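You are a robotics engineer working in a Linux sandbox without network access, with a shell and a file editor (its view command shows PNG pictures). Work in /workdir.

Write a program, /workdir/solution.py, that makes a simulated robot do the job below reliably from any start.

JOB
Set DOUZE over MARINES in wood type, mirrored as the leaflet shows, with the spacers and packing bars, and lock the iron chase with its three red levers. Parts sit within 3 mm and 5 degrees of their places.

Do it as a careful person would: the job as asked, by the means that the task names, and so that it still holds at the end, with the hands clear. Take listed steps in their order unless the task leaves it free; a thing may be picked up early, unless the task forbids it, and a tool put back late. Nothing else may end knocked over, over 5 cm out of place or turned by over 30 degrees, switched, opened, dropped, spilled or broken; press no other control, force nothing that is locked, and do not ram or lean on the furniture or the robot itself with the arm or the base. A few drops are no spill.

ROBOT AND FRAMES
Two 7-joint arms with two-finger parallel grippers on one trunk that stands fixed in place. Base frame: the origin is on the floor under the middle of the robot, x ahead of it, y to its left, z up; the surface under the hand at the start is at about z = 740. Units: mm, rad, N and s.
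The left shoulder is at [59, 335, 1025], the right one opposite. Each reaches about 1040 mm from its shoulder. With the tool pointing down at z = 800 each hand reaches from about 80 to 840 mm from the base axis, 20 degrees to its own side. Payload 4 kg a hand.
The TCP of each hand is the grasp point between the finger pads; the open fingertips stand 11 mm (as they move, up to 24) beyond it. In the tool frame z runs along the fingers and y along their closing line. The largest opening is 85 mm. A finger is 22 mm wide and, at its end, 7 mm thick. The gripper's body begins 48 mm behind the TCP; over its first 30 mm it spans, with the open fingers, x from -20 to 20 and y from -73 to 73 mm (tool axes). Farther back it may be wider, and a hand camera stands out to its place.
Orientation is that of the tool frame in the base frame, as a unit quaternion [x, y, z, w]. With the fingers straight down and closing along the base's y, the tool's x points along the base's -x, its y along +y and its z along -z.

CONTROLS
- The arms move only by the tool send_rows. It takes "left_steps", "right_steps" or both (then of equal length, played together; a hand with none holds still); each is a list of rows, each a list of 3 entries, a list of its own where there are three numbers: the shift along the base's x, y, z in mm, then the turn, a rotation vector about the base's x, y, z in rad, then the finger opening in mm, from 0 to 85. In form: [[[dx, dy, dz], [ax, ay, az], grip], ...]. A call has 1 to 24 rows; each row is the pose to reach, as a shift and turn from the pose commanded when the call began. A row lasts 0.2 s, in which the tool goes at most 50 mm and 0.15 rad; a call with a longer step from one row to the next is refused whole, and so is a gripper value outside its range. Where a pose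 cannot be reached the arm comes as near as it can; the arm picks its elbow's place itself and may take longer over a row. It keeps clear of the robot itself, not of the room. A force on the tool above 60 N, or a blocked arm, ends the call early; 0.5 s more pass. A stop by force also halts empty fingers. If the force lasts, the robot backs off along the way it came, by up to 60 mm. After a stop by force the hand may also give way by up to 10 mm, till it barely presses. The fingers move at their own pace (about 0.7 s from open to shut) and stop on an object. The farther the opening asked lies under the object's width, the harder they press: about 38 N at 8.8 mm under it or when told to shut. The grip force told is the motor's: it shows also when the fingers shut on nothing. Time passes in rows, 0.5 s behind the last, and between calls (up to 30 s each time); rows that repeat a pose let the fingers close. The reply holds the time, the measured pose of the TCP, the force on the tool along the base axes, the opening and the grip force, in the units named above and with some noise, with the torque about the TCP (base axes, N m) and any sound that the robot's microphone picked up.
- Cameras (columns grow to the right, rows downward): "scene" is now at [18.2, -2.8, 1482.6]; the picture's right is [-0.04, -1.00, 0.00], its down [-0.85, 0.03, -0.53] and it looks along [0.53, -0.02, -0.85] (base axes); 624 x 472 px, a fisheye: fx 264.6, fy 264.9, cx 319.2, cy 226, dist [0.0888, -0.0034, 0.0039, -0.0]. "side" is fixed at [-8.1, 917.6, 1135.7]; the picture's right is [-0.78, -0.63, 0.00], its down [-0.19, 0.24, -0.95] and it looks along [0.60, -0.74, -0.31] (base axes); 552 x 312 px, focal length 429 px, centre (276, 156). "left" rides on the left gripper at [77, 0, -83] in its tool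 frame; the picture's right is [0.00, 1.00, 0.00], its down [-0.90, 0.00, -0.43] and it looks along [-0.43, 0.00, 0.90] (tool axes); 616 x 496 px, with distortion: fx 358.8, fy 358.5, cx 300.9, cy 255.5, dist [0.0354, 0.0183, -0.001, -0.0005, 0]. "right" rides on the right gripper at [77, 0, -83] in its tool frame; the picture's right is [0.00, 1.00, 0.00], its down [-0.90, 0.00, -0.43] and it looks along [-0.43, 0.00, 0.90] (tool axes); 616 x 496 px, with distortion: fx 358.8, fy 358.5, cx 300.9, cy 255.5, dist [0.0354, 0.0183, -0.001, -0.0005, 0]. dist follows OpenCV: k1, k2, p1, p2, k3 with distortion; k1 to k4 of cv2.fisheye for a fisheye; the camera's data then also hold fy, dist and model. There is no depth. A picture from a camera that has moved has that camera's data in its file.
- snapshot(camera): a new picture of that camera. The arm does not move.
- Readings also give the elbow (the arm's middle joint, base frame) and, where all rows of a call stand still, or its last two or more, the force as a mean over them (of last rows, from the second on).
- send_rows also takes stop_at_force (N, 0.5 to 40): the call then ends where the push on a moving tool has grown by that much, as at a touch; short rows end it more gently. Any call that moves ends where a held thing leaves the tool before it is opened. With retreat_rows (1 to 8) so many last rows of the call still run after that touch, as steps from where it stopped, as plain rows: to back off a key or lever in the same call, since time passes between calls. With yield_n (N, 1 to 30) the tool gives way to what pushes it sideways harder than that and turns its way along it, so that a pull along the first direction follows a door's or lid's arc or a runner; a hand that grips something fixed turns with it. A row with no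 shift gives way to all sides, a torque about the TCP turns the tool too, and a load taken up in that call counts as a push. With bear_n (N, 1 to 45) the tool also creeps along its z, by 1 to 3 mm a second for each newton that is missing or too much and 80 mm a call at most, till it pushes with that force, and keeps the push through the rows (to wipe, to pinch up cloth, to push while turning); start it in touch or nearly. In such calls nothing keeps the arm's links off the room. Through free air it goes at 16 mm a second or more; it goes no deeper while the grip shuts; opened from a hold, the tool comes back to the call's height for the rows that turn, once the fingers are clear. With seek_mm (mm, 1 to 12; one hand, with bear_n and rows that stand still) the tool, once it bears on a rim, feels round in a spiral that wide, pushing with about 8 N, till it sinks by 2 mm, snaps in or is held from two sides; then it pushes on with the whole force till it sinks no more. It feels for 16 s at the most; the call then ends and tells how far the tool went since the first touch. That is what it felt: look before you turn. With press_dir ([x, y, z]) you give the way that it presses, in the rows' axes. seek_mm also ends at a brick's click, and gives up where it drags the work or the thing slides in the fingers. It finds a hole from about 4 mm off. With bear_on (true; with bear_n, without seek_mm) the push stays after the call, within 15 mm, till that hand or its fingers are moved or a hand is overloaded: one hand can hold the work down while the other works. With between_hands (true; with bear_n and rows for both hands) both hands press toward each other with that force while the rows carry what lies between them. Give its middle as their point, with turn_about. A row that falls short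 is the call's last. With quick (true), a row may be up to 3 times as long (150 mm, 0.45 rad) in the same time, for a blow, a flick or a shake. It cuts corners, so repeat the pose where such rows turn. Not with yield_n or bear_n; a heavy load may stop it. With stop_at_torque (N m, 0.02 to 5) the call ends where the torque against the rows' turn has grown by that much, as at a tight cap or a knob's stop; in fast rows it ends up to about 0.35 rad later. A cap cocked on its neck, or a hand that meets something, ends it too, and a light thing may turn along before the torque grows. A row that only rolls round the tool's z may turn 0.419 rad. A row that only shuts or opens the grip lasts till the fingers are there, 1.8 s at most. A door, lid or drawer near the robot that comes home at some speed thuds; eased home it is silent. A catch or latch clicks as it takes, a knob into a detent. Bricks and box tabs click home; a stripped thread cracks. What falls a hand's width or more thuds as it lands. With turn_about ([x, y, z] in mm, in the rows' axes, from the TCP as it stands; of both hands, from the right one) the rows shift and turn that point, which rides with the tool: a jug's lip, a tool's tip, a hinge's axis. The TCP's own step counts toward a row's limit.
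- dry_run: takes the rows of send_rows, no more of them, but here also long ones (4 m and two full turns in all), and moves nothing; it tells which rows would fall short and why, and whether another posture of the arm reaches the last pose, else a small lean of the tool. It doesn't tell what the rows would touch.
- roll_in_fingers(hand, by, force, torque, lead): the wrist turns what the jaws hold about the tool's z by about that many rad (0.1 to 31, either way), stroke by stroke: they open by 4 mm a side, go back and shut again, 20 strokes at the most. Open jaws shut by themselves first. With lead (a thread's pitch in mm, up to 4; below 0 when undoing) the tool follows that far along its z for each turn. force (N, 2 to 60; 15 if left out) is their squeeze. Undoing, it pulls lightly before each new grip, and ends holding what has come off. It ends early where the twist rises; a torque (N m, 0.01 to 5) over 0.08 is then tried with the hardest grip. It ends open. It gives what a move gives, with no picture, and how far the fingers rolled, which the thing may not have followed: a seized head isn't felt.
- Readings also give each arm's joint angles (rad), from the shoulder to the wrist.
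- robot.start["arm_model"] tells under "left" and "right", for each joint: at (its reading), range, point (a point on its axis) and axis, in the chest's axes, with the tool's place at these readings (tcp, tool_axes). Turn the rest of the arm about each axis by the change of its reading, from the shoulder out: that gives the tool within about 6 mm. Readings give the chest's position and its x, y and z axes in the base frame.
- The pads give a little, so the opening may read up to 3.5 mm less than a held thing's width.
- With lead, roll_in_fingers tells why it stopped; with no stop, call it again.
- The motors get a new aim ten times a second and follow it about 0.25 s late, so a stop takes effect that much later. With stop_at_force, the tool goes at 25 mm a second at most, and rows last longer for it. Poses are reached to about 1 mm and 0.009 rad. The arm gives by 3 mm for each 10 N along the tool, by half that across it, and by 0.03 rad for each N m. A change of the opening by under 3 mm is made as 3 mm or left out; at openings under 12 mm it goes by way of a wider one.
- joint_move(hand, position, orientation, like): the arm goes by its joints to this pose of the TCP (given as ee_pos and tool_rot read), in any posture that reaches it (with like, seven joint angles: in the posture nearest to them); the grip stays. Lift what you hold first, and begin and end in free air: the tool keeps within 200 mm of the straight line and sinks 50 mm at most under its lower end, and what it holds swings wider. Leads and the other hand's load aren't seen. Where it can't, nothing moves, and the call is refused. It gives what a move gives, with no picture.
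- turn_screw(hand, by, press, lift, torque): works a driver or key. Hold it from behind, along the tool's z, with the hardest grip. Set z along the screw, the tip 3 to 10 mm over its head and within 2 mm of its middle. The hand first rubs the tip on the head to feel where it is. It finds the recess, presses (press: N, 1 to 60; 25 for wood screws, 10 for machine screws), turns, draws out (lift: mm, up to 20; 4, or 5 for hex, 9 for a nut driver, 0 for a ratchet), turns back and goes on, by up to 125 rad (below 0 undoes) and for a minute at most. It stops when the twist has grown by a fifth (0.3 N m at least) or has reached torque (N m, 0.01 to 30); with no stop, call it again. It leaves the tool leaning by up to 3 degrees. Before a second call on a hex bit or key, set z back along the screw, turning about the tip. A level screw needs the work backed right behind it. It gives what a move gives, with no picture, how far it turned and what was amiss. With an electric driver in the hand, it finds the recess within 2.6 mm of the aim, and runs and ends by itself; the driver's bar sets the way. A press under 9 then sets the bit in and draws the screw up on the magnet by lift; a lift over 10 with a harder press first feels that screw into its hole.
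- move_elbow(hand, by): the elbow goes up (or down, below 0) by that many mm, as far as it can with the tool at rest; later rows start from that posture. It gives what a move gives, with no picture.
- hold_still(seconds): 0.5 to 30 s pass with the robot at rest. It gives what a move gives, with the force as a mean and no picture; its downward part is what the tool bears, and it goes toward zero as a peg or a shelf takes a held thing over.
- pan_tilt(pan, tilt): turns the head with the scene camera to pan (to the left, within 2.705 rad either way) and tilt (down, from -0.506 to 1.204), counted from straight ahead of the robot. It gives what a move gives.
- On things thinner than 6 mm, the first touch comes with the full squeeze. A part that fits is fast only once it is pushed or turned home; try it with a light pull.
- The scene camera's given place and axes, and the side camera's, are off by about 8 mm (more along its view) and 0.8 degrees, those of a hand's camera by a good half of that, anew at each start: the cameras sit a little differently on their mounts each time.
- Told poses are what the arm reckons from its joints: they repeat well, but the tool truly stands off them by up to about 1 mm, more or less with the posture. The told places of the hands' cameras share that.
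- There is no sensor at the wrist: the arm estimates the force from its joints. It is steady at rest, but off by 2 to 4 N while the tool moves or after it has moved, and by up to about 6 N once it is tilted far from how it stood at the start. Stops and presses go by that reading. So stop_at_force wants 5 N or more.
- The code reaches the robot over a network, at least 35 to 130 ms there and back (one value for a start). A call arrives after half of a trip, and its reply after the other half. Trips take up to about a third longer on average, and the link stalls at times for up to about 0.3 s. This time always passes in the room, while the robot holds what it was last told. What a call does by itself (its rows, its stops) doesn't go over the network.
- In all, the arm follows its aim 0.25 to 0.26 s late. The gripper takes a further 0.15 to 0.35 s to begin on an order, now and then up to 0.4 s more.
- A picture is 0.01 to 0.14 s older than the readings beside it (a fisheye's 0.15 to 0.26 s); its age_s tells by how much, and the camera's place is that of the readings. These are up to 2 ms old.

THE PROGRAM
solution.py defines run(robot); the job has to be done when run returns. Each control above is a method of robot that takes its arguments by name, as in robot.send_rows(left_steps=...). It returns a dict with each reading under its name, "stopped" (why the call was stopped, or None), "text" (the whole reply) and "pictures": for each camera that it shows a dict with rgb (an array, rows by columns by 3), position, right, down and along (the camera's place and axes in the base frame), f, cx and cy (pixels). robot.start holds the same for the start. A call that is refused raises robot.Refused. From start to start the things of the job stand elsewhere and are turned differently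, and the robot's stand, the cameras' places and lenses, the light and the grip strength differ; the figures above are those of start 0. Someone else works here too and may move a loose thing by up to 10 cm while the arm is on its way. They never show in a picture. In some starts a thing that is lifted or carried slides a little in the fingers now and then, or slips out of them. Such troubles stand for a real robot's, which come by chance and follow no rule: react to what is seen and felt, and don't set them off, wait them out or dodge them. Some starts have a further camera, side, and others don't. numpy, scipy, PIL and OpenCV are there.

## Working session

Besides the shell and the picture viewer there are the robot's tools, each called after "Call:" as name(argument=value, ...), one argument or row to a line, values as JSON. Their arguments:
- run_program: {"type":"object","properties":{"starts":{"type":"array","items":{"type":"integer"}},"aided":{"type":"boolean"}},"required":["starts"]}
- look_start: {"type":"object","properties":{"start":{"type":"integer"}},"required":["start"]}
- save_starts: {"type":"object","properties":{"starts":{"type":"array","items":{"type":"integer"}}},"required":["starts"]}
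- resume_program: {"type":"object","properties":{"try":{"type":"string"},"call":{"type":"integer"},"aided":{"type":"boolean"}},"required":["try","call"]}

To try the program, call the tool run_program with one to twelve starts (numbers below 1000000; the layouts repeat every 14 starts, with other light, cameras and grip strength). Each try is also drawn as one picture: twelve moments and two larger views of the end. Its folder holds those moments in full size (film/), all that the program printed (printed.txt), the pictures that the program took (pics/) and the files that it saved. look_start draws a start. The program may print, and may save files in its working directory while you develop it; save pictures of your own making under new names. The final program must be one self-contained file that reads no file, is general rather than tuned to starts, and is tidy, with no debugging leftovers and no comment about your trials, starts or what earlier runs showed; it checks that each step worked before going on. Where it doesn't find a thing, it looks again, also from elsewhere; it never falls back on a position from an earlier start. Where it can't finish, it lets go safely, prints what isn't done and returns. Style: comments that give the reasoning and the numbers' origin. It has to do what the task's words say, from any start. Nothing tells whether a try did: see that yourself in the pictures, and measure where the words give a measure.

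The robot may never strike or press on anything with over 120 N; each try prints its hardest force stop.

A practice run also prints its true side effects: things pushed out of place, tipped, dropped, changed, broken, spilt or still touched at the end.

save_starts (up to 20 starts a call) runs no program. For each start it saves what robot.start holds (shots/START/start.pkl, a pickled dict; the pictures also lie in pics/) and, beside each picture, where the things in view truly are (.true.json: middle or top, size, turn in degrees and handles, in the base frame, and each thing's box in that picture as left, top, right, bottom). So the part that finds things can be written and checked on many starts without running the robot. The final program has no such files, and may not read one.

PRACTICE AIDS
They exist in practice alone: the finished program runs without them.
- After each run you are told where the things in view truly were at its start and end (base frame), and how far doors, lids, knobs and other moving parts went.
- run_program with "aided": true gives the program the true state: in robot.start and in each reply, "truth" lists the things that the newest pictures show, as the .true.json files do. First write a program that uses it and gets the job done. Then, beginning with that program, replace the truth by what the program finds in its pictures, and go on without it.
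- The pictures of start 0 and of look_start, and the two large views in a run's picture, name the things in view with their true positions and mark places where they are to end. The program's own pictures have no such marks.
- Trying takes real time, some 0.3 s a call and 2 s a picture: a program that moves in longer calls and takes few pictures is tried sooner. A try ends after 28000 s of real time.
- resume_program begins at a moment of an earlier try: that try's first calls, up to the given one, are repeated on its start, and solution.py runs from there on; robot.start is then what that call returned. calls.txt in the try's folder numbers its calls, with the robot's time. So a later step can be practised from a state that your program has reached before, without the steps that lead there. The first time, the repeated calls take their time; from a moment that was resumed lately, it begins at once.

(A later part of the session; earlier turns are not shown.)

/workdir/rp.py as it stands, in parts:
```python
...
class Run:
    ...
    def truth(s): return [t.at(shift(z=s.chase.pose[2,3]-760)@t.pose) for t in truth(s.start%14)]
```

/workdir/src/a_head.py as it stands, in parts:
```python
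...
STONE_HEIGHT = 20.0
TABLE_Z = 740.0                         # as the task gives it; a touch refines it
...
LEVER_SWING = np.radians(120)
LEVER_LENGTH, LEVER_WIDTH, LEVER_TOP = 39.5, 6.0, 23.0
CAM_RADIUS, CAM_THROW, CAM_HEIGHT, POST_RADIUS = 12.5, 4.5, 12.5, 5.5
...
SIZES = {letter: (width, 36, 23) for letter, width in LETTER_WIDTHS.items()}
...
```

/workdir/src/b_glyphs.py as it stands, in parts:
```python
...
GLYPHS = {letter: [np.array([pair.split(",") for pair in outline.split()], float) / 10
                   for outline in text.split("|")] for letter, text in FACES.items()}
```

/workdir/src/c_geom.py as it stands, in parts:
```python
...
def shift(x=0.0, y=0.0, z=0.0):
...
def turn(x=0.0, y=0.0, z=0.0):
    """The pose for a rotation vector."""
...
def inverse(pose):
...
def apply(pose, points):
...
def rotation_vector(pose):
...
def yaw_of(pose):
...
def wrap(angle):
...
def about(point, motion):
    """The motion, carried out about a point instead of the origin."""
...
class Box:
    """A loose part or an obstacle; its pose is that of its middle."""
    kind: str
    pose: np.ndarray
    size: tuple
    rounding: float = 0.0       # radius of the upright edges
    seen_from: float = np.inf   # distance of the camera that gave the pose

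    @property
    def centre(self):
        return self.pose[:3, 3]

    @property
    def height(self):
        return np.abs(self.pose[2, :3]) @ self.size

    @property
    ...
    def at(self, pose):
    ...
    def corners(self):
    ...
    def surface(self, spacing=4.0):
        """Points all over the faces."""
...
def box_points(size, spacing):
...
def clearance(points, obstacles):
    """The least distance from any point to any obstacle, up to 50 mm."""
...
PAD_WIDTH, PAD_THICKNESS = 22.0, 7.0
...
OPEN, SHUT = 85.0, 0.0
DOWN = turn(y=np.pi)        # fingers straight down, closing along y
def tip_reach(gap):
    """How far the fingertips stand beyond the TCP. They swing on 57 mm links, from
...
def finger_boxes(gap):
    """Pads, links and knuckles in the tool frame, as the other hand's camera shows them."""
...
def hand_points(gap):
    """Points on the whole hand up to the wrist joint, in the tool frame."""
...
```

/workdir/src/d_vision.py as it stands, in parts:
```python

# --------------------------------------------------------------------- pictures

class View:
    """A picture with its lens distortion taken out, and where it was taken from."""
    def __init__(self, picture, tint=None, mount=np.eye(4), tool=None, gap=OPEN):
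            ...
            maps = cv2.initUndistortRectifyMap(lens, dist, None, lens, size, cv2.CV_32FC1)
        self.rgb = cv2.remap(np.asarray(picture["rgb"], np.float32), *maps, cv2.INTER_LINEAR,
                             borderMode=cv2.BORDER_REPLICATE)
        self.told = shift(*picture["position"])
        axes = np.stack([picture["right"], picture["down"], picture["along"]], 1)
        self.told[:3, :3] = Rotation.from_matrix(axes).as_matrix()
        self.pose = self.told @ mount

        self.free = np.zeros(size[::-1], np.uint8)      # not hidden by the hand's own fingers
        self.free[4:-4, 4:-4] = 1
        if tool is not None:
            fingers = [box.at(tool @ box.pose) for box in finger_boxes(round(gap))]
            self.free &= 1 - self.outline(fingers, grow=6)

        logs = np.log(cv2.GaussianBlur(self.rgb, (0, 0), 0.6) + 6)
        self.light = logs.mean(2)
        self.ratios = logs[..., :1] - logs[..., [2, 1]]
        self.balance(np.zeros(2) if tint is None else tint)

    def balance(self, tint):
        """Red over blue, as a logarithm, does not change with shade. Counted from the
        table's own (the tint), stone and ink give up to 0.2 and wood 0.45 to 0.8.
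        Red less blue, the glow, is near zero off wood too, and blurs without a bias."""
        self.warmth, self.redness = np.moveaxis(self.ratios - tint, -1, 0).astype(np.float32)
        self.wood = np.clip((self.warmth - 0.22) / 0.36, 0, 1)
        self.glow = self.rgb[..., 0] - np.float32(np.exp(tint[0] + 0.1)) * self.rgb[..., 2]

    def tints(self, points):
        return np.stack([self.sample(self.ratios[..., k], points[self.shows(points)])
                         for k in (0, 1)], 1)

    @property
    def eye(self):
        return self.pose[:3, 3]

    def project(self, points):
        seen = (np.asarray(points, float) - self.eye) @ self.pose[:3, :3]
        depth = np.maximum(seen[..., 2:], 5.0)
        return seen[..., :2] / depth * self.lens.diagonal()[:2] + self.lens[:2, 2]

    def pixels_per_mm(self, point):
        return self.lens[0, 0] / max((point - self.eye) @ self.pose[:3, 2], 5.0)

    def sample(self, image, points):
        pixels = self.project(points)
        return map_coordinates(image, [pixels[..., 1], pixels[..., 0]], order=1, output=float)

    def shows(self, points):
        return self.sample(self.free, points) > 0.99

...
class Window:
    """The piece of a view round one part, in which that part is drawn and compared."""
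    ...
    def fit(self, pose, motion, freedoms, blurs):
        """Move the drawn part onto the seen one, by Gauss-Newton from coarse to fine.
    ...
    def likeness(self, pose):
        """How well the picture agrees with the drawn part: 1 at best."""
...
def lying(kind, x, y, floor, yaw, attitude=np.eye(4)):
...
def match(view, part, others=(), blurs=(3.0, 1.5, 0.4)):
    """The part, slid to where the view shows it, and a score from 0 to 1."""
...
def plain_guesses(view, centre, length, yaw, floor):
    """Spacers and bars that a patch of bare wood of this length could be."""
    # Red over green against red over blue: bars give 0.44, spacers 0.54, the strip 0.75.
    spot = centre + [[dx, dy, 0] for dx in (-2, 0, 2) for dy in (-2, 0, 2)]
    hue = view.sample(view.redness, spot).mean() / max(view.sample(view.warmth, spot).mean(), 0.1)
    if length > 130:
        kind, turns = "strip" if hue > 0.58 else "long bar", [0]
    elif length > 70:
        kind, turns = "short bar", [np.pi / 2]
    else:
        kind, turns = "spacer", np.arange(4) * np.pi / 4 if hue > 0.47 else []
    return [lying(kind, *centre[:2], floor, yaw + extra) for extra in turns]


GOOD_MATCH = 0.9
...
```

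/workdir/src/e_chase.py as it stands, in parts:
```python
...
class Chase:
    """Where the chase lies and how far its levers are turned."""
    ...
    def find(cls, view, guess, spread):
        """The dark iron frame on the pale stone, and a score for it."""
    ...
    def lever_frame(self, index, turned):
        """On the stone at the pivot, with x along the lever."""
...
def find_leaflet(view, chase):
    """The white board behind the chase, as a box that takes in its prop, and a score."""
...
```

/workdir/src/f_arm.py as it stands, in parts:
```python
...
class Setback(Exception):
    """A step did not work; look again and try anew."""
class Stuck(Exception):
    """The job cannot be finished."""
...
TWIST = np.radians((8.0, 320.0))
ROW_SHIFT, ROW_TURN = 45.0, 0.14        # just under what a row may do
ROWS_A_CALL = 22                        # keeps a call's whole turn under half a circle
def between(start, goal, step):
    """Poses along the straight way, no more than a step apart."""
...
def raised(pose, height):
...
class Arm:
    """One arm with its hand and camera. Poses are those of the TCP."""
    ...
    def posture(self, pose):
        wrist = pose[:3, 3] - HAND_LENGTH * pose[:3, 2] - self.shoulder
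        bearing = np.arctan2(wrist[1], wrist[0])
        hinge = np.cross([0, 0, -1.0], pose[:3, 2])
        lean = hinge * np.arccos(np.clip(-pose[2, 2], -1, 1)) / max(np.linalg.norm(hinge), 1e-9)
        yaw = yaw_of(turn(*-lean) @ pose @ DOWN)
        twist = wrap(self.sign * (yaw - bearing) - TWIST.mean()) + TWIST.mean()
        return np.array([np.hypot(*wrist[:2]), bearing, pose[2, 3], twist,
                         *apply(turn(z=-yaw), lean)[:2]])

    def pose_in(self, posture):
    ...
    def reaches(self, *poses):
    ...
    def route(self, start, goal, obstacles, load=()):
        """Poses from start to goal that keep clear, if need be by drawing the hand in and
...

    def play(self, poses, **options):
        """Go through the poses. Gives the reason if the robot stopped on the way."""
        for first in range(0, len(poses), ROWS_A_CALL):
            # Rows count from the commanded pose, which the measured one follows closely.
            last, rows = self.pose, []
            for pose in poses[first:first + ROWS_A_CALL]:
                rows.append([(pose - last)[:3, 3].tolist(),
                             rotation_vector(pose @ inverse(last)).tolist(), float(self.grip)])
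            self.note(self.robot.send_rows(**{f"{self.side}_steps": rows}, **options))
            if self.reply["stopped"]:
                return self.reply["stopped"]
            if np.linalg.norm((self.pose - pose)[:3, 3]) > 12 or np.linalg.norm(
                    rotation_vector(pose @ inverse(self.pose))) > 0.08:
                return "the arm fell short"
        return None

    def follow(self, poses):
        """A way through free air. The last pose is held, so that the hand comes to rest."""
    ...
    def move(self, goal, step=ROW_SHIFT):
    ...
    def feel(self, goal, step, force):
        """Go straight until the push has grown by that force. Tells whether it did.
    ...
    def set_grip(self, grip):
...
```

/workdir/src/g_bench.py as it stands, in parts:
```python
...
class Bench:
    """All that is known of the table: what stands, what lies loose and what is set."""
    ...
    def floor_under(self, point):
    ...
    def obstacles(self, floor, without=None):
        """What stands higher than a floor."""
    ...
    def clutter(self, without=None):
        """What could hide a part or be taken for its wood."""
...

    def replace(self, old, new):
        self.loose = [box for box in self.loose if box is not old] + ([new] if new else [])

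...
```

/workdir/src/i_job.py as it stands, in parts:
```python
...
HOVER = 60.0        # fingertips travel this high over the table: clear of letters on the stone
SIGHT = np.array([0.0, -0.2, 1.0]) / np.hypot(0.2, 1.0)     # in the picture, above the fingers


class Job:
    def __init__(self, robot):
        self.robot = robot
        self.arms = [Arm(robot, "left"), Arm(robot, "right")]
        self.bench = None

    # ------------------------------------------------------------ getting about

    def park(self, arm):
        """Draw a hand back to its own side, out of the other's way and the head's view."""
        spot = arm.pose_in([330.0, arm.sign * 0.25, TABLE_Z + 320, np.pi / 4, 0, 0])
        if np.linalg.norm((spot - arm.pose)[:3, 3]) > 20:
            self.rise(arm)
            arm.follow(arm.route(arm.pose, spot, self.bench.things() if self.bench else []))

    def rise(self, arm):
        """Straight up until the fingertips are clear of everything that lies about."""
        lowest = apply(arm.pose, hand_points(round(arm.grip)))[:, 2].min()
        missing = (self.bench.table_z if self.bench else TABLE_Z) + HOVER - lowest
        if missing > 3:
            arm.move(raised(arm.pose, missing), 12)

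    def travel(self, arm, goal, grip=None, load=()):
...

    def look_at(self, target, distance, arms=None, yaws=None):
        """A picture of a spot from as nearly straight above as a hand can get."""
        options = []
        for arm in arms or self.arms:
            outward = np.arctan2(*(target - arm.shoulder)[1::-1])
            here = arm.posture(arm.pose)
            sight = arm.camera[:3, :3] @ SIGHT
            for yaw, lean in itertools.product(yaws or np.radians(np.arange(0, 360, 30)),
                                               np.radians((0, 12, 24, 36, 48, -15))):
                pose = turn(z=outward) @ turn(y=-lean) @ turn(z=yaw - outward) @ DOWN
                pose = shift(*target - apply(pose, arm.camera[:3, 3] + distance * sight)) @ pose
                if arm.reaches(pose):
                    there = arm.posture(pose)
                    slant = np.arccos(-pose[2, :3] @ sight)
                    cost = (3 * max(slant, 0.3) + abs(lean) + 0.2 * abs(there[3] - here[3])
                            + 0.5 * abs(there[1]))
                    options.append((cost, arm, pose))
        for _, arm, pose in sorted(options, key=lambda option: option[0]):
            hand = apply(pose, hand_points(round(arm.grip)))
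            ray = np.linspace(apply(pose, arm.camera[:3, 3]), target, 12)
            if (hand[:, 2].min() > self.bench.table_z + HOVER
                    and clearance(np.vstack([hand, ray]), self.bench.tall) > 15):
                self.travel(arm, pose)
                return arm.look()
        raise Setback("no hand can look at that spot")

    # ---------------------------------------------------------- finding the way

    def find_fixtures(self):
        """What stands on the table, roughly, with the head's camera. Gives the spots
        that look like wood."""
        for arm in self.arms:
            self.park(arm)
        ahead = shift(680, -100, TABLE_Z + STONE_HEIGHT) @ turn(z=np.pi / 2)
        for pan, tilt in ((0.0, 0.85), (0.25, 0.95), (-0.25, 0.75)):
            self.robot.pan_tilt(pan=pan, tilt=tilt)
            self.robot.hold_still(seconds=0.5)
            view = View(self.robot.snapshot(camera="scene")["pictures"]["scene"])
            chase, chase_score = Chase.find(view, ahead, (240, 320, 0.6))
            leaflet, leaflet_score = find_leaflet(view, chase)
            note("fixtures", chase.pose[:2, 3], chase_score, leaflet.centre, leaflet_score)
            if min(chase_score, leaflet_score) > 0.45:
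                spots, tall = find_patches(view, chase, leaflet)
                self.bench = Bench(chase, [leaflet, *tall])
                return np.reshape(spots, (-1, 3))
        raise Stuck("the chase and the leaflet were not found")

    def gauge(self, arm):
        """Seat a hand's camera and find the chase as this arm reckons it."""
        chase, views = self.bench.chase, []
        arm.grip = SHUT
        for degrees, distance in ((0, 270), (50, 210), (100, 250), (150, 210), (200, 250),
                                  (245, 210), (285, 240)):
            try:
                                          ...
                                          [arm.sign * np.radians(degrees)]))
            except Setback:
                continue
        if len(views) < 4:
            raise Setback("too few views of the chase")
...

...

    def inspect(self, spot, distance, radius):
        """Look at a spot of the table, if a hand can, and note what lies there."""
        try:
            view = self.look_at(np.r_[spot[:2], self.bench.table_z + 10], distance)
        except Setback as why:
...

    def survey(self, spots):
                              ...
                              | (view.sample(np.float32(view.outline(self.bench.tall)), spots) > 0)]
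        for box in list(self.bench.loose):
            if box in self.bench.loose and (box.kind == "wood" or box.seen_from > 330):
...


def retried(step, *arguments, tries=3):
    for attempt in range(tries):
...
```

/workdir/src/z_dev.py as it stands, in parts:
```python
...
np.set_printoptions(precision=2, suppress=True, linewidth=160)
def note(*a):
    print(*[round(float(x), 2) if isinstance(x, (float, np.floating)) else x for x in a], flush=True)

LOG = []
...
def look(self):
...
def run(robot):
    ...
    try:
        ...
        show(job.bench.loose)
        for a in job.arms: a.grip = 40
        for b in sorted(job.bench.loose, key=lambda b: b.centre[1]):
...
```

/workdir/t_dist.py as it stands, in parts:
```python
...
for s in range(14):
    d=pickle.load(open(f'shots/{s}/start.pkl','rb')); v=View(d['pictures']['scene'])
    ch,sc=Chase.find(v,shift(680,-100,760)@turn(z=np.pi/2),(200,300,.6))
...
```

View /workdir/v/a.png

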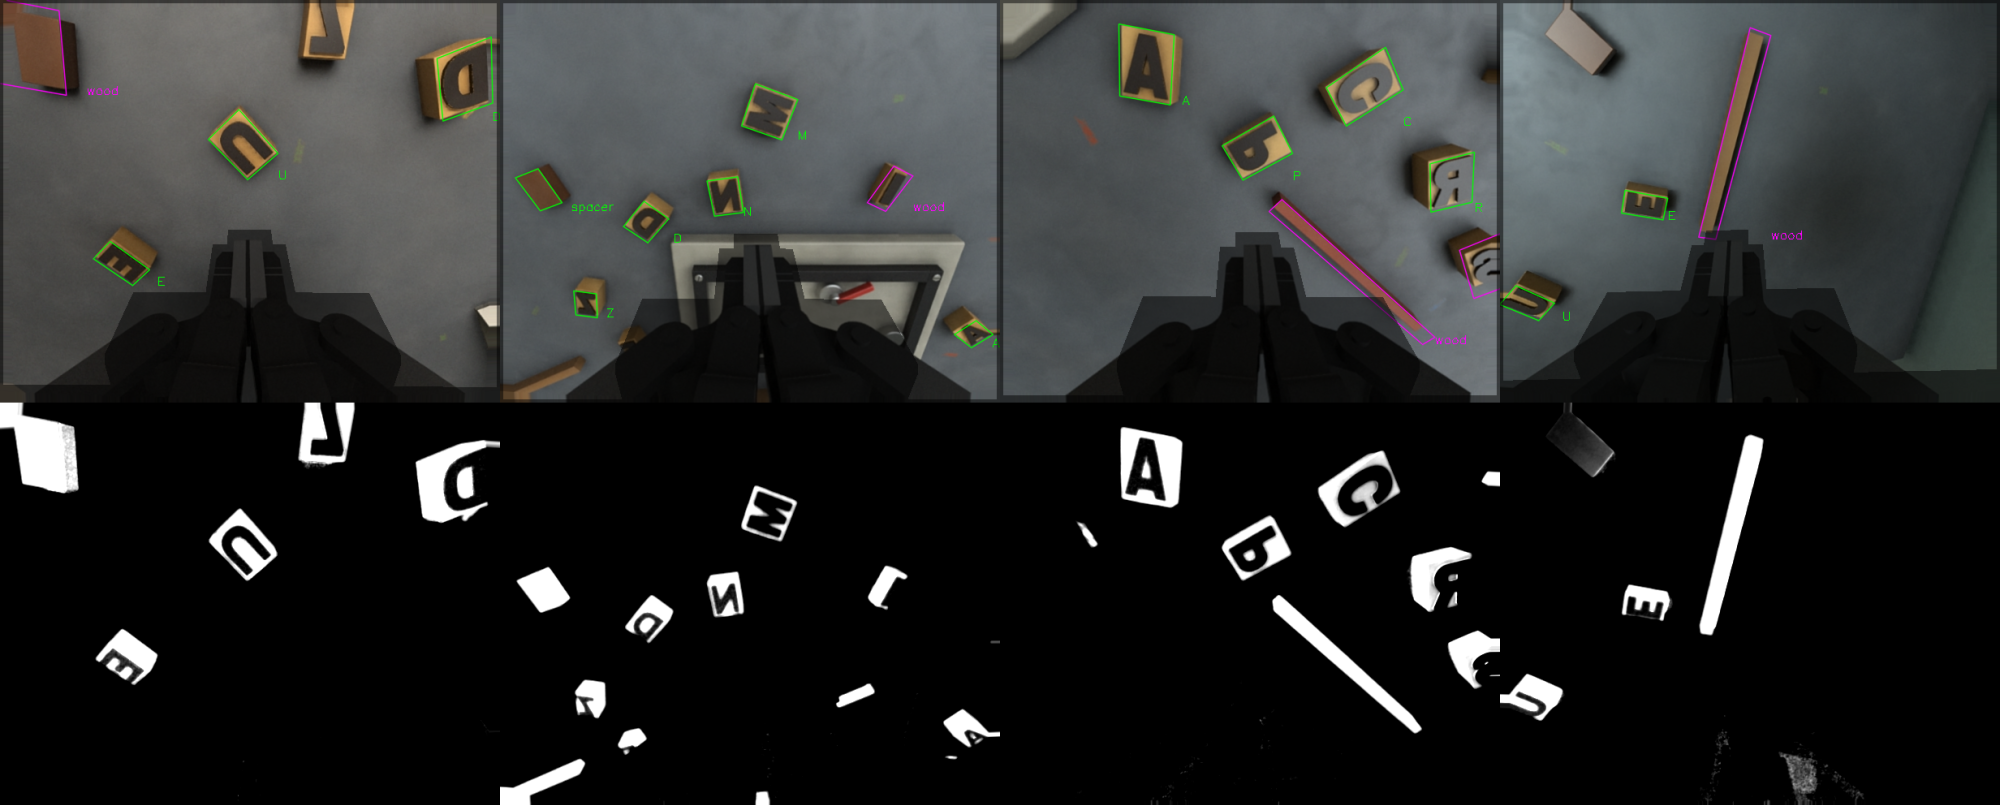

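```bash
cd /workdir && export OMP_NUM_THREADS=1 && python3 - <<'E'
p='src/d_vision.py'; s=open(p).read()
s=s.replace('''        self.free = np.zeros(size[::-1], np.uint8)      # not hidden by the hand's own fingers
        self.free[4:-4, 4:-4] = 1
''','''        # Free: within the picture and not hidden by the hand's own fingers.
        inside = cv2.remap(np.ones(picture["rgb"].shape[:2], np.uint8), *maps, cv2.INTER_NEAREST)
        self.free = cv2.erode(inside, np.ones((7, 7), np.uint8), borderValue=0)
''')
a=s.index('        """Red over blue, as a'); b=s.index("    def tints")
s=s[:a]+'''        """Red over blue, as a logarithm, does not change with shade. Counted from the
        table's own (the tint), stone and ink give up to 0.2 and wood 0.3 to 0.8.
        Red less blue, the glow, is near zero off wood too, and blurs without a bias."""
        self.warmth, self.redness = np.moveaxis(self.ratios - tint, -1, 0).astype(np.float32)
        self.glow = self.rgb[..., 0] - np.float32(np.exp(tint[0] + 0.1)) * self.rgb[..., 2]
        self.wood = (np.clip((self.warmth - 0.15) / 0.3, 0, 1)
                     * np.clip(cv2.GaussianBlur(self.glow, (0, 0), 1.0) / 8, 0, 1))

'''+s[b:]
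s=s.replace('''np.arange(4) * np.pi / 4 if hue > 0.47 else []''','''np.arange(4) * np.pi / 4 if hue > 0.46 else []''')
open(p,'w').write(s)

p='src/f_arm.py'; s=open(p).read()
s=s.replace('''        twist = wrap(self.sign * (yaw - bearing) - TWIST.mean()) + TWIST.mean()''','''        twist = wrap(self.sign * (yaw - bearing) - TWIST.mean()) + TWIST.mean()''')
s=s.replace('''ROW_SHIFT, ROW_TURN''','''# At rest an arm is drawn back to its side with the elbow up and a little out.
REST = (400.0, 0.35, TABLE_Z + 280, np.pi / 4)      # as a posture, see Arm
REST_JOINTS = [-0.9, 0.4, -0.65, 1.55, 0.25, 1.3, 2.3]
ROW_SHIFT, ROW_TURN''',1)
s=s.replace('''    def play(self''','''    @property
    def rest(self):
        return self.pose_in([REST[0], self.sign * REST[1], *REST[2:], 0, 0])

    def untangle(self):
        """To rest by the joints, in the one posture that the reach above holds for."""
        self.note(self.robot.joint_move(
            hand=self.side, position=(self.rest[:3, 3] - self.offset).tolist(),
            orientation=Rotation.from_matrix(self.rest[:3, :3]).as_quat().tolist(), like=REST_JOINTS))

    def play(self''')
open(p,'w').write(s)
E
cat > src/h_plan.py <<'E'

# ------------------------------------------------------------------- the forme

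# The leaflet's order: line by line from the far rail, each from the right rail on,
# and last the short bar against the ends of the lines.
LINES = (("spacer", *"DOUZE", "spacer"), ("strip",), tuple("MARINES"), ("long bar",))
HALF_TURN = turn(z=np.pi)


@dataclass
class Slot:
    kind: str
    u: float
    v: float

    def pose(self, chase, du=0.0, dv=0.0):
        return chase.pose @ shift(self.u + du, self.v + dv, SIZES[self.kind][2] / 2)

    def error(self, chase, part):
        """How far a part lies from this slot, along u and v, and how far it is turned."""
        local = inverse(self.pose(chase)) @ part.pose
        twist = yaw_of(local)
        return local[:2, 3], wrap(twist) if len(senses(self.kind)) == 1 else wrap(2 * twist) / 2

    def ways(self):
        """How the part can be set down with room for the fingers: the axis they close
        along (0 for u), where they grip along the other, and how far short of the slot
        (du, dv) it lands. A finger needs 13 mm, 2.5 to let go and some to spare."""
        if self.kind == "strip":
            return [(1, grip, (6, 22)) for grip in (0, 25, -25, 50, -50)]
        # The cams leave no room beside the bars, so each is held by the end that
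        # sticks out past the type, and then pushed in lengthwise.
        if self.kind == "long bar":
            return [(1, 85, (21, 3))]
        if self.kind == "short bar":
            return [(0, 36, (3, 32))]
        return [(1, 2, (7, 21)), (0, 0, (21, 7)), (0, 5, (21, 7)), (0, 3, (21, 13))]


def forme():
    slots, v = [], 0
    for line in LINES:
        u = 0
        for kind in line:
            width, depth, _ = SIZES[kind]
            slots.append(Slot(kind, u + width / 2, v + depth / 2))
            u += width
        v += depth
    width, depth, _ = SIZES["short bar"]
    return slots + [Slot("short bar", u + width / 2, depth / 2)]


def senses(kind):
    """The turns that leave a part looking the same."""
    return [np.eye(4)] if kind in GLYPHS and kind not in "IO" else [np.eye(4), HALF_TURN]


# -------------------------------------------------------- planning a hand's work

LIFT = 62.0             # a carried part clears letters on the stone (43 mm) and the levers
RELEASE = 5.0           # the fingers open by this much to let go
TIP_HEIGHT = 3.0        # over the floor; the arm's height is known to about 1 mm
LEANS = np.radians((0, 10, -10, 20, -20, 30, -30, 40, -40))
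UP = np.array([0.0, 0.0, 1.0])


@dataclass
class Transfer:
    """One pick and place."""
    arm: Arm
    part: Box
    pick: np.ndarray        # the hand's poses at both ends
    place: np.ndarray
    width: float            # of the part between the fingers
    cost: float
    opening: float = OPEN   # of the fingers on the way in

    @property
    def landed(self):
        return self.part.at(self.place @ inverse(self.pick) @ self.part.pose)


def grasp(part, closing, along, lean):
    """The hand's pose to take a part across a level direction, off its middle by some
    way, leaning about that direction so that the pads stay flat on the part."""
    fingers = apply(turn(*closing * lean), -UP)
    pose = np.eye(4)
    pose[:3, :3] = np.stack([np.cross(closing, fingers), closing, fingers], 1)
    floor = part.centre[2] - part.height / 2
    tip = TIP_HEIGHT + PAD_WIDTH / 2 * abs(np.sin(lean))
    held = (tip + min(part.height, 20)) / 2       # the middle of what the pads cover
    point = np.r_[part.centre[:2], floor + held] + along
    pose[:3, 3] = point + fingers * ((held - tip) / np.cos(lean) - tip_reach(width_along(part, closing)))
    return pose


def width_along(part, direction):
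    return float(np.abs(direction @ part.pose[:3, :3]) @ part.size)


def hand_room(bench, pose, gap, floor, without=None):
    """The hand's least distance from the things that stand above a floor."""
    points = apply(pose, hand_points(round(gap)))
    if points[:, 2].min() < floor + 1:
        return -1.0
    return clearance(points, bench.obstacles(floor, without))


def part_room(bench, part, without):
    floor = part.centre[2] - part.height / 2
    return clearance(part.surface(), bench.obstacles(floor, without))


def awkwardness(arm, pose):
    """A cost for leaning, for crossing to the other side and for the last bit of reach."""
    radius, bearing, _, _, *lean = arm.posture(pose)
    return 2 * np.hypot(*lean) + 0.5 * max(-arm.sign * bearing, 0) + max(radius - 660, 0) / 200


def transfers(arms, part, pick, place, width, cost=0.0):
    for arm in arms:
        if arm.reaches(pick, place, raised(pick, LIFT + 25), raised(place, LIFT)):
            yield Transfer(arm, part, pick, place, width,
                           cost + awkwardness(arm, pick) + awkwardness(arm, place) / 2
                           + np.linalg.norm(pick - arm.pose).clip(0, 30) / 100)


def best_transfer(bench, options, also=lambda transfer: True):
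    """The cheapest transfer that keeps clear at both ends. Being tight adds to its cost."""
    best = None
    for option in sorted(options, key=lambda option: option.cost):
        if best and option.cost >= best.cost:
            break
        part, landed = option.part, option.landed
        rooms = []
        for spare in (14, 10, 7):       # both fingers' distance from the part, together
            opening = min(option.width + spare, OPEN)
            room = hand_room(bench, option.pick, opening, bench.floor_under(part.centre), part)
            rooms.append((min(room, (opening - option.width) / 2), opening))
            if room > spare / 2:
                break
        room, option.opening = max(rooms)
        if room < 1.5:
            continue
        landing = min(part_room(bench, landed, part), hand_room(
            bench, option.place, min(option.width + RELEASE, OPEN), bench.floor_under(landed.centre), part))
        option.cost += 0.3 * max(5 - room, 0) + 0.4 * max(4 - landing, 0)
        if landing > 1.5 and (not best or option.cost < best.cost) and also(option):
            best = option
    return best


def plan_setting(bench, arms, part, slot):
    """A transfer that lands the part in the chase, ready to be pushed into its slot."""
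    if not part.upright:
        return None
    chase, options = bench.chase, []
    for rank, (axis, grip, short) in enumerate(slot.ways()):
        landed = part.at(slot.pose(chase, *short))
        if part_room(bench, landed, part) < 1.5:
            continue
        for flip, lean, sense in itertools.product((1, -1), LEANS, senses(part.kind)):
            place = grasp(landed, flip * chase.pose[:3, axis], grip * chase.pose[:3, 1 - axis], lean)
            pick = part.pose @ sense @ inverse(landed.pose) @ place
            options += transfers(arms, part, pick, place, part.size[axis], 0.15 * rank)
    return best_transfer(bench, options)


def free_spots(bench, part):
    """Places on the table before the chase with the most room round them, nearest first."""
    things = [box for box in bench.things(part) if box.kind != "rail"]
    middle = bench.chase.middle - STONE_HEIGHT * UP
    spots = middle + np.array(list(itertools.product(range(-290, -59, 23), range(-400, 401, 25), [0])))
    room = np.min([box.distance(spots + 10 * UP) for box in things], axis=0)
    wanted = max(part.size) / 2 + 60
    order = np.argsort(np.maximum(wanted - room, 0) + np.linalg.norm(spots - part.centre, axis=1) / 40
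                       + np.maximum(400 - spots[:, 0], 0) / 3)
    chosen = []
    for spot in spots[order]:
        if all(np.linalg.norm(spot - other) > 90 for other in chosen + [part.centre]):
            chosen.append(spot)
            if len(chosen) == 3:
                break
    return chosen


def level_axes(part):
    """The directions across which the fingers can take a part where it lies."""
    return [flip * part.pose[:3, axis] for axis in range(3) for flip in (1, -1)
            if abs(part.pose[2, axis]) < 0.5 and part.size[axis] < OPEN - 5]


def plan_shifting(bench, arms, part, also=lambda transfer: True):
    """A transfer to a free spot of the table, for a part that is hemmed in or far out."""
    for spot in free_spots(bench, part):
        options = []
        for closing, lean in itertools.product(level_axes(part), LEANS):
            along = np.cross(UP, closing)
            spare = max(width_along(part, along) / 2 - 6, 0)
            for share in (0, 0.5, -0.5, 1, -1):
                pick = grasp(part, closing, along * spare * share, lean)
                if not any(arm.reaches(pick) for arm in arms):
                    continue
                for yaw in np.radians(np.arange(0, 360, 45)):
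                    motion = (shift(*spot + UP * part.height / 2) @ turn(z=yaw - yaw_of(part.pose))
                              @ shift(*-part.centre))
                    options += transfers(arms, part, pick, motion @ pick,
                                         width_along(part, closing), 0.5 * abs(share))
        best = best_transfer(bench, options, also)
        if best:
            return best
    return None


@dataclass
class Push:
    arm: Arm
    start: np.ndarray
    direction: np.ndarray
    distance: float         # from the start until the part is where it is wanted


RUN_UP = 4.0


def plan_push(bench, arms, part, direction, distance):
    """A push with the flat side of the shut fingertips, low and on the middle of the face
    if there is room, else from above the rails and cams."""
    across, floor = np.cross(UP, direction), part.centre[2] - part.height / 2
    face = np.r_[part.centre[:2], floor] - direction * width_along(part, direction) / 2
    pads = np.vstack([box.surface(3.0) for box in finger_boxes(SHUT) if box.kind == "pad"])
    options = []
    for flip, ahead, aside in itertools.product((0, np.pi), np.radians((0, 8, 16, 24)),
                                                np.radians((0, 10, -10))):
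        pose = turn(x=aside, y=-ahead) @ turn(z=np.arctan2(*direction[1::-1]) + flip) @ DOWN
        if pose[:3, 2] @ direction < -0.03:      # a trailing tip would push at the top edge
            continue
        points = apply(pose, pads)
        low = points[points[:, 2] < points[:, 2].min() + 4]
        lead = direction * (low @ direction).max() + across * (low @ across).mean() + UP * low[:, 2].min()
        for height, side in itertools.product((2.5, CAM_HEIGHT + 1.5), (0, 3, -3, 6, -6)):
            if height > 3 and width_along(part, direction) < 20:    # it would topple
                continue
            start = shift(*face - RUN_UP * direction + side * across + height * UP - lead) @ pose
            end = shift(*direction * (RUN_UP + distance)) @ start
            options += [(awkwardness(arm, start) + 0.1 * abs(side) + 0.05 * height
                         + np.linalg.norm(start[:3, 3] - arm.pose[:3, 3]).clip(0, 300) / 500
                         + 0.05 * abs(arm.posture(start)[3] - arm.posture(arm.pose)[3]),
                         Push(arm, start, direction, RUN_UP + distance))
                        for arm in arms if arm.reaches(end, raised(start, LIFT))]
    best = (np.inf, None)
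    for cost, push in sorted(options, key=lambda option: option[0]):
        if cost >= best[0]:
            break
        # At the end the fingers may well touch the neighbours too.
        room = min(hand_room(bench, shift(*direction * way) @ push.start, SHUT, floor, part)
                   for way in np.linspace(0, max(push.distance - 4, 0), 4))
        if room > 1.2:
            best = min(best, (cost + 0.4 * max(3.5 - room, 0), push), key=lambda option: option[0])
    return best[1]


LEVER_GRIP = 30.0       # from the pivot; the pads' 14 mm then stay on the lever


def plan_swing(bench, arms, index):
    """An arm, and a function that gives its hand's pose for the lever at any angle."""
    chase, options = bench.chase, []
    pads = np.vstack([box.surface(3.0) for box in finger_boxes(SHUT) if box.kind == "pad"])
    for flip, ahead in itertools.product((0, np.pi), np.radians((0, 7, 14))):
        def pose_at(turned, flip=flip, ahead=ahead):
            frame = chase.lever_frame(index, turned)
            pose = turn(y=-ahead) @ turn(z=yaw_of(frame) + np.pi / 2 + flip) @ DOWN
            points = apply(pose, pads)
            low = points[points[:, 2] < points[:, 2].min() + 8] @ frame[:3, :3]
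            lead = [low[:, 0].mean(), low[:, 1].max(), low[:, 2].min()]
            return shift(*apply(frame, np.subtract([LEVER_GRIP, -LEVER_WIDTH / 2, LEVER_TOP - 7.5],
                                                   lead))) @ pose
        path = [pose_at(turned) for turned in np.linspace(-0.3, LEVER_SWING + 0.25, 12)]
        options += [(max(awkwardness(arm, pose) for pose in path), arm, pose_at) for arm in arms
                    if arm.reaches(*path, raised(path[0], LIFT), raised(path[-1], LIFT))
                    and np.ptp([arm.posture(pose)[3] for pose in path]) < np.pi]
    if not options:
        raise Stuck("a lever is out of reach")
    return min(options, key=lambda option: option[0])[1:]
E
python3 - <<'E'
p='/workdir/src/i_job.py'; s=open(p).read()
a=s.index("        spot = arm.pose_in([330"); b=s.index("    def rise")
s=s[:a]+'''        if np.linalg.norm(arm.rest - arm.pose) > 20:
            self.rise(arm)
            arm.follow(arm.route(arm.pose, arm.rest, self.bench.things()))

'''+s[b:]
s=s.replace("missing = (self.bench.table_z if self.bench else TABLE_Z) + HOVER - lowest","missing = self.bench.table_z + HOVER - lowest")
s=s.replace('''        for arm in self.arms:
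            self.park(arm)
        ahead''','''        for arm in self.arms:
            arm.untangle()
        ahead''')
a=s.index("        for degrees, distance in"); b=s.index("            except Setback:\n                continue")
s=s[:a]+'''        # Turning the hand tells the camera's shift from the chase's; looking from both
        # ends tells the camera's roll from the chase's turn.
        for degrees, distance, u, v in ((0, 280, 114, 64), (30, 220, 0, 110), (75, 230, 230, 110),
                                        (120, 240, 10, 40), (165, 220, 220, 50), (205, 240, 0, 110),
                                        (245, 220, 230, 100), (280, 240, 60, 70)):
            try:
                views.append(self.look_at(apply(chase.pose, [u, v, 0]), distance, [arm],
                                          [arm.sign * np.radians(degrees)]))
'''+s[b:]
a=s.index("    def look_at"); b=s.index("    # ---------------------------------------------------------- finding the way")
s=s[:a]+'''    def look_at(self, target, distance, arms=None, yaws=None, extent=()):
        """A picture of a spot, and of the points of its extent, from as nearly straight
        above as a hand can get."""
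        options, points = [], np.vstack([target, *extent])
        for arm in arms or self.arms:
            outward = np.arctan2(*(target - arm.shoulder)[1::-1])
            here = arm.posture(arm.pose)
            sight = arm.camera[:3, :3] @ SIGHT
            for yaw, lean in itertools.product(yaws or np.radians(np.arange(0, 360, 30)),
                                               np.radians((0, 12, 24, 36, 48, -15))):
                pose = turn(z=outward) @ turn(y=-lean) @ turn(z=yaw - outward) @ DOWN
                pose = shift(*target - apply(pose, arm.camera[:3, 3] + distance * sight)) @ pose
                if arm.reaches(pose):
                    there = arm.posture(pose)
                    slant = np.arccos(-pose[2, :3] @ sight)
                    seen = apply(inverse(pose @ arm.camera), points)
                    outside = np.abs(seen[:, :2] / seen[:, 2:] - SIGHT[:2]) > FIELD
                    cost = (3 * max(slant, 0.3) + abs(lean) + 0.5 * abs(there[1]) + 2 * outside.any()
                            + 0.2 * abs(there[3] - here[3] - self.sidestep))
                    options.append((cost, arm, pose))
        for _, arm, pose in sorted(options, key=lambda option: option[0]):
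            hand = apply(pose, hand_points(round(arm.grip)))
            ray = np.linspace(apply(pose, arm.camera[:3, 3]), target, 12)
            if (hand[:, 2].min() > self.bench.table_z + HOVER - 5
                    and clearance(np.vstack([hand, ray]), self.bench.tall) > 15):
                self.travel(arm, pose)
                return arm.look()
        raise Setback("no hand can look at that spot")

'''+s[b:]
s=s.replace('''in the picture, above the fingers
''','''in the picture, above the fingers
FIELD = (0.65, 0.3)     # how far from there the picture is free, as tangents across and up
''')
s=s.replace('''        self.bench = None
''','''        self.bench = None
        self.sidestep = 0.0     # a twist of the hand between two looks, to get out of glare
''')
s=s.replace('''    def inspect(self, spot, distance, radius):''','''    def inspect(self, spot, distance, radius, extent=()):''').replace("self.bench.table_z + 10], distance)","self.bench.table_z + 10], distance, extent=extent)")
a=s.index("        for box in list(self.bench.loose):"); b=s.index("def retried")
s=s[:a]+'''        self.clear_up()

    def clear_up(self):
        """Look closer, twice if need be, at whatever was not made out or only from afar."""
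        for self.sidestep in (0.0, 2.0):
            for box in sorted(self.bench.loose, key=lambda box: box.centre[1]):
                if box in self.bench.loose and box.seen_from > (0 if box.kind == "wood" else 330):
                    long = max(box.size) > 70 or box.seen_from == np.inf
                    self.inspect(box.centre, 270 if long else 200, 170, box.corners())
        self.sidestep = 0.0

    # ------------------------------------------------------------ moving a part

    def refit(self, view, part):
        """Note where a part lies by this picture, starting from where it should be."""
        found, score = match(view, part, self.bench.clutter(part))
        note("  refit", part.kind, score, (found.centre - part.centre)[:2],
             np.degrees(wrap(yaw_of(found.pose) - yaw_of(part.pose))))
        if score < GOOD_MATCH:
            raise Setback(f"the {part.kind} is not seen where it was")
        self.bench.replace(part, found)
        return found

    def carry(self, transfer, slot=None):
        """Take a part and set it down. The hand hovers over it."""
        arm, part = transfer.arm, transfer.part
        if (arm.move(raised(transfer.pick, 32), 25) or arm.feel(raised(transfer.pick, 6), 4, 9)
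                or arm.feel(transfer.pick, 2, 9)):
            raise Setback("the fingers met something on the way down")
        arm.set_grip(transfer.width - 12)       # 9 mm under the width gives the full grip
        note("  gripped", arm.side, transfer.width, arm.gap, (arm.pose - transfer.pick)[:3, 3])
        if not -4.5 < arm.gap - transfer.width < 2.5:
            arm.set_grip(transfer.opening)
            raise Setback(f"the fingers did not close on the {part.kind}")
        hold = inverse(arm.pose) @ part.pose
        self.bench.replace(part, None)
        load = apply(hold, box_points(part.size, 12.0))
        arm.move(raised(arm.pose, self.bench.table_z + LIFT - part.corners()[:, 2].min()), 12)
        self.check_hold(arm, part, hold)
        place = transfer.landed.pose @ inverse(hold)
        self.travel(arm, raised(place, self.bench.table_z + LIFT - transfer.landed.corners()[:, 2].min()),
                    load=load)
        self.check_hold(arm, part, hold)
        stopped = arm.feel(raised(place, 4), 4, 9) or arm.feel(raised(place, -1), 1, 7)
        note("  landed", stopped, (arm.pose - place)[:3, 3], arm.force, arm.gap)
        if slot:
            self.sidle(arm, part.at(arm.pose @ hold), slot)
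        landed = part.at(shift(*(arm.pose @ hold - transfer.landed.pose)[:2, 3]) @ transfer.landed.pose)
        arm.set_grip(transfer.width + RELEASE)
        self.bench.replace(None, landed)
        arm.move(raised(arm.pose, 26), 7)
        return landed

    def check_hold(self, arm, part, hold):
        view = arm.look()
        held = part.at(arm.pose @ hold)

        def slip(pose, amounts):
            return arm.pose @ shift(amounts[0], 0, amounts[1]) @ about(
                [0, 0, 15], turn(y=amounts[2] / 30)) @ inverse(arm.pose) @ pose
        window = Window(view, held, [box for box in self.bench.clutter() if box.kind != "leaflet"])
        pose = window.fit(held.pose, slip, 3, (3, 1.5, 0.4))
        change = inverse(arm.pose) @ pose @ inverse(hold)
        note("  hold", window.likeness(held.pose), window.likeness(pose),
             (inverse(arm.pose) @ pose - hold)[[0, 2], 3], np.degrees(rotation_vector(change)[1]), arm.gap)

    def sidle(self, arm, part, slot):
        """Slide the held part over the stone until it touches what it is to lie against,
        on the side where no finger is in the way."""
        chase = self.bench.chase
        axis = int(abs(arm.pose[:3, 1] @ chase.pose[:3, 0]) > 0.7)
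        way, direction = slot.error(chase, part)[0][axis], -chase.pose[:3, axis]
        nearly = shift(*direction * (way - 2.5))
        if way < 10 and min(part_room(self.bench, part.at(nearly @ part.pose), None), hand_room(
                self.bench, nearly @ arm.pose, arm.gap + RELEASE, chase.pose[2, 3])) > 1:
            start = raised(arm.pose, 0.5)
            stopped = arm.feel(shift(*direction * (way + 2)) @ start, 1, 7)
            note("  sidled", way, stopped, (arm.pose - start)[:3, 3] @ direction, arm.force)

    def fetch(self, part, slot):
        """Bring a part into the chase, or else to where it can be taken for that."""
        for _ in range(4):
            transfer = plan_setting(self.bench, self.arms, part, slot)
            direct = transfer is not None
            transfer = transfer or plan_shifting(self.bench, self.arms, part, lambda option: plan_setting(
                self.bench.without(part), self.arms, option.landed, slot))
            if not transfer:
                raise Setback(f"no way to take the {part.kind}")
            arm, hover = transfer.arm, raised(transfer.pick, LIFT + 25)
            if part.fresh and np.linalg.norm(hover - arm.pose) < 8 and np.linalg.norm(
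                    rotation_vector(hover @ inverse(arm.pose))) < 0.15:
                note("  carry", arm.side, "direct" if direct else "shift", transfer.cost, transfer.opening,
                     np.degrees(arm.posture(transfer.pick)[3:]), np.degrees(arm.posture(transfer.place)[3:]))
                arm.grip = transfer.opening
                return self.carry(transfer, slot if direct else None)
            self.travel(arm, hover, transfer.opening)
            view = arm.look()
            part = self.refit(view, part)
            part.fresh = True
        raise Setback("the part does not stay where it is seen")

    def push(self, part, direction, distance, overshoot):
        push = plan_push(self.bench, self.arms, part, direction, distance)
        if not push:
            return False
        arm = push.arm
        lowest = apply(push.start, hand_points(SHUT))[:, 2].min()
        self.travel(arm, raised(push.start, self.bench.table_z + HOVER - lowest), SHUT)
        if arm.feel(raised(push.start, 5), 4, 9) or arm.feel(push.start, 2, 9):
            raise Setback("the fingers met something on the way down")
        stopped = (arm.feel(shift(*direction * max(push.distance - 4, 1)) @ push.start, 3, 14)
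                   or arm.feel(shift(*direction * (push.distance + overshoot)) @ push.start, 1, 10))
        gone = (arm.pose - push.start)[:3, 3] @ direction
        note("  push", arm.side, direction[:2], distance, stopped, gone - push.distance, arm.force,
             lowest - self.bench.chase.pose[2, 3], np.degrees(arm.posture(push.start)[3:]))
        back = shift(*-direction * 2.5) @ arm.pose
        arm.follow([back, *between(back, raised(back, 26), 9)])
        self.bench.replace(part, part.at(shift(*direction * min(gone - RUN_UP, distance)) @ part.pose))
        return True

    def push_home(self, part, slot):
        """Look and push by turns until the part sits in its slot."""
        chase = self.bench.chase
        for pushes in range(6):
            arm = min(self.arms, key=lambda arm: np.linalg.norm(arm.pose[:3, 3] - part.centre))
            view = self.look_at(part.centre, 230 if max(part.size) > 100 else 180, [arm],
                                extent=part.corners())
            part = self.refit(view, part)
            error, twist = slot.error(chase, part)
            note("  off", error, np.degrees(twist))
            skew = np.abs(twist) * np.array(part.size[1::-1]) / 2
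            if (error + skew).max() < (1.3 if pushes < 3 else 2.2):
                self.bench.replace(part, None)
                self.bench.set.append(part.at(slot.pose(chase)))
                return
            for axis in np.argsort(-error - skew):
                # Pressed home while still far off the other way, it would pivot on a corner.
                if self.push(part, -chase.pose[:3, axis], max(error[axis], 0),
                             2.0 if error[1 - axis] < 5 else -1.0):
                    part = self.bench.loose[-1]
                    break
            else:
                raise Setback(f"no room to push the {part.kind}")
        raise Setback(f"the {part.kind} does not go home")

    def set_part(self, slot):
        note(slot.kind, self.arms[0].reply["time_s"])
        for _ in range(3):
            part = min((box for box in self.bench.loose if box.kind == slot.kind),
                       key=lambda box: np.linalg.norm(box.centre - slot.pose(self.bench.chase)[:3, 3]))
            if np.abs(slot.error(self.bench.chase, part)[0]).max() < 40:
                return self.push_home(part, slot)
            self.fetch(part, slot)

    # ------------------------------------------------------------------ locking

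    def swing(self, index):
        chase = self.bench.chase
        arm, pose_at = plan_swing(self.bench, self.arms, index)
        turned = chase.turned[index]
        start = pose_at(turned - 0.17)
        self.travel(arm, raised(start, 35), SHUT)
        if arm.feel(start, 3, 9):
            raise Setback("the fingers met something on the way down")
        pivot = inverse(chase.lever_frame(index, 0))
        for goal in np.radians((60, 90, 105, 113, 120, 126, 132)):
            stop = arm.play([pose_at(a) for a in np.linspace(turned, goal, int((goal - turned) / 0.07) + 2)[1:]],
                            stop_at_force=35)
            turned = goal
            now, then = apply(pivot, arm.pose[:3, 3]), apply(pivot, pose_at(goal)[:3, 3])
            note("  lever", index, arm.side, np.degrees(goal), np.degrees(goal + wrap(np.arctan2(now[1], now[0]) - np.arctan2(then[1], then[0]))),
                 arm.force, stop)
            if stop or np.linalg.norm(arm.force) > 30:
                break
        arm.move(pose_at(LEVER_SWING - 0.15), 4)
        chase.turned[index] = LEVER_SWING
        self.rise(arm)


'''+s[b:]
open(p,'w').write(s)
p='/workdir/src/g_bench.py'; s=open(p).read()
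s=s.replace('''    def replace(self''','''    def without(self, part):
        bench = Bench(self.chase, self.tall)
        bench.loose, bench.set = [box for box in self.loose if box is not part], self.set
        return bench

    def replace(self''')
open(p,'w').write(s)
p='/workdir/src/c_geom.py'; s=open(p).read()
s=s.replace("gave the pose\n","gave the pose\n    fresh = False\n")
open(p,'w').write(s)
p='/workdir/src/z_dev.py'; s=open(p).read()
a=s.index("        for a in job.arms: a.grip"); b=s.index("    finally")
s=s[:a]+'''        for slot in forme():
            job.set_part(slot)
        job.look_at(job.bench.chase.middle, 230)
        for index in range(3):
            job.swing(index)
        job.look_at(job.bench.chase.middle, 230)
'''+s[b:]
s=s.replace("    print(*[round(float(x), 2) if isinstance(x, (float, np.floating)) else x for x in a], flush=True)","    print(*[round(float(x), 2) if isinstance(x, (float, np.floating)) else x for x in a], f'#{len(LOG)}', file=NOTES, flush=True)").replace("def note(","NOTES = open('notes.txt', 'w') if 'run_path' in __name__ else __import__('sys').stdout\ndef note(")
open(p,'w').write(s)
E
sh build.sh; cat > t_plan.py <<'E'
from rp import *
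import collections
for s in [int(a) for a in sys.argv[1:]] or range(14):
    d=pickle.load(open(f'shots/{s}/start.pkl','rb')); v=View(d['pictures']['scene'])
    class R: start=d
    arms=[Arm(R,'left'),Arm(R,'right')]
    ch,sc=Chase.find(v,shift(680,-100,760)@turn(z=np.pi/2),(200,300,.6)); lf,_=find_leaflet(v,ch)
    if s in (2,4): lf=lf.at(shift(-160 if s==2 else -150)@lf.pose)
    ch=Chase(shift(*ch.pose[:3,3]-[6,0,0])@turn(z=np.pi/2)); B=Bench(ch,[lf]); B.loose=truth(s)+[lying('C',*(ch.pose[:2,3]+[-145,383]),740,np.pi/2),lying('P',*(ch.pose[:2,3]+[-74,383]),740,np.pi/2),lying('long bar',400,-600,740,0)]
    out=[]; t0=time.time()
    for sl in forme():
        part=min((b for b in B.loose if b.kind==sl.kind),key=lambda b:np.linalg.norm(b.centre-ch.middle)); tag=''
        t=plan_setting(B,arms,part,sl)
        if not t:
            t2=plan_shifting(B,arms,part,lambda o:plan_setting(B.without(part),arms,o.landed,sl)); tag='*' if t2 else '!!!'
            if t2: B.replace(part,t2.landed); part=B.loose[-1]; t=plan_setting(B,arms,part,sl)
        B.replace(part,None)
        if t:
            e=sl.error(ch,t.landed)[0]; ax=int(e.argmax()); p=plan_push(B,arms,t.landed,-ch.pose[:3,ax],e[ax]); tag+='uv'[ax]+(f'{t.cost:.1f}' if t.cost>1.5 else '')+('' if p else ' NOPUSH')
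        B.set.append(part.at(sl.pose(ch))); out.append(sl.kind[:2]+':'+tag)
    for i in range(3):
        try: out.append(plan_swing(B,arms,i)[0].side[0])
        except Stuck: out.append('NOLEVER')
    print(s,round(time.time()-t0),' '.join(out),flush=True)
E
python3 t_plan.py
```

```text
0 14 sp:v D:v O:v U:v Z:v E:v sp:v st:v M:*u A:u R:v I:u N:u E:u S:v lo:u sh:v l r l
1 13 sp:v D:*v O:v U:u1.7 Z:u2.0 E:v sp:*v2.4 st:v2.2 M:u1.9 A:u R:v I:u N:u1.8 E:*u1.9 S:v lo:*u sh:v l l l
2 16 sp:v D:v O:u U:v Z:v E:v sp:v st:v M:u A:u R:v I:u N:u E:*u S:v lo:u sh:v l r r
3 13 sp:v D:v O:v U:v Z:v E:v sp:v st:v M:u A:*u R:v I:u N:u E:u S:v lo:u sh:v l r l
4 42 sp:!!! D:v O:v U:v Z:v E:v sp:v st:v M:u A:u R:v I:u N:u E:u S:v lo:u sh:v l r l
5 11 sp:v D:v O:v U:v Z:v E:v sp:v st:v M:u A:u R:*v I:u N:u E:u S:v lo:u sh:v l r r
6 10 sp:v D:v O:v U:v Z:v E:v sp:v st:v M:u A:u R:v I:u N:u2.1 E:u S:v lo:u sh:v1.5 l r l
7 11 sp:v D:v O:v U:v Z:v E:v sp:v st:v M:u A:u R:v I:u1.9 N:u E:u S:v lo:u sh:v l r r
8 11 sp:v D:v O:v U:*v Z:v E:v sp:v st:v1.8 M:u2.0 A:u R:v1.7 I:u N:u E:u S:v lo:u sh:v l r r
9 14 sp:v D:v1.7 O:v U:u1.9 Z:u1.9 E:*u2.1 sp:*v2.4 st:v M:u A:u R:v I:u N:u E:u1.7 S:v lo:*u2.1 sh:*v1.8 l l l
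10 13 sp:u1.8 D:v O:v U:v Z:v E:v sp:v st:v M:u A:u R:v2.2 I:u3.3 N:u E:*u S:v lo:u sh:v2.0 l r r
11 12 sp:v D:v O:v U:v Z:v E:v sp:v1.5 st:v M:u A:u R:v I:u N:u E:u S:v lo:u sh:*v l r l
12 15 sp:v D:v O:v U:v Z:v E:v sp:v st:v M:u A:u R:v I:u N:u E:u S:v lo:u sh:v l r r
13 17 sp:v D:v O:v U:v Z:v E:u1.9 sp:v st:v M:u A:*u R:v I:u3.0 N:*u E:u S:v lo:u sh:v l r l
```

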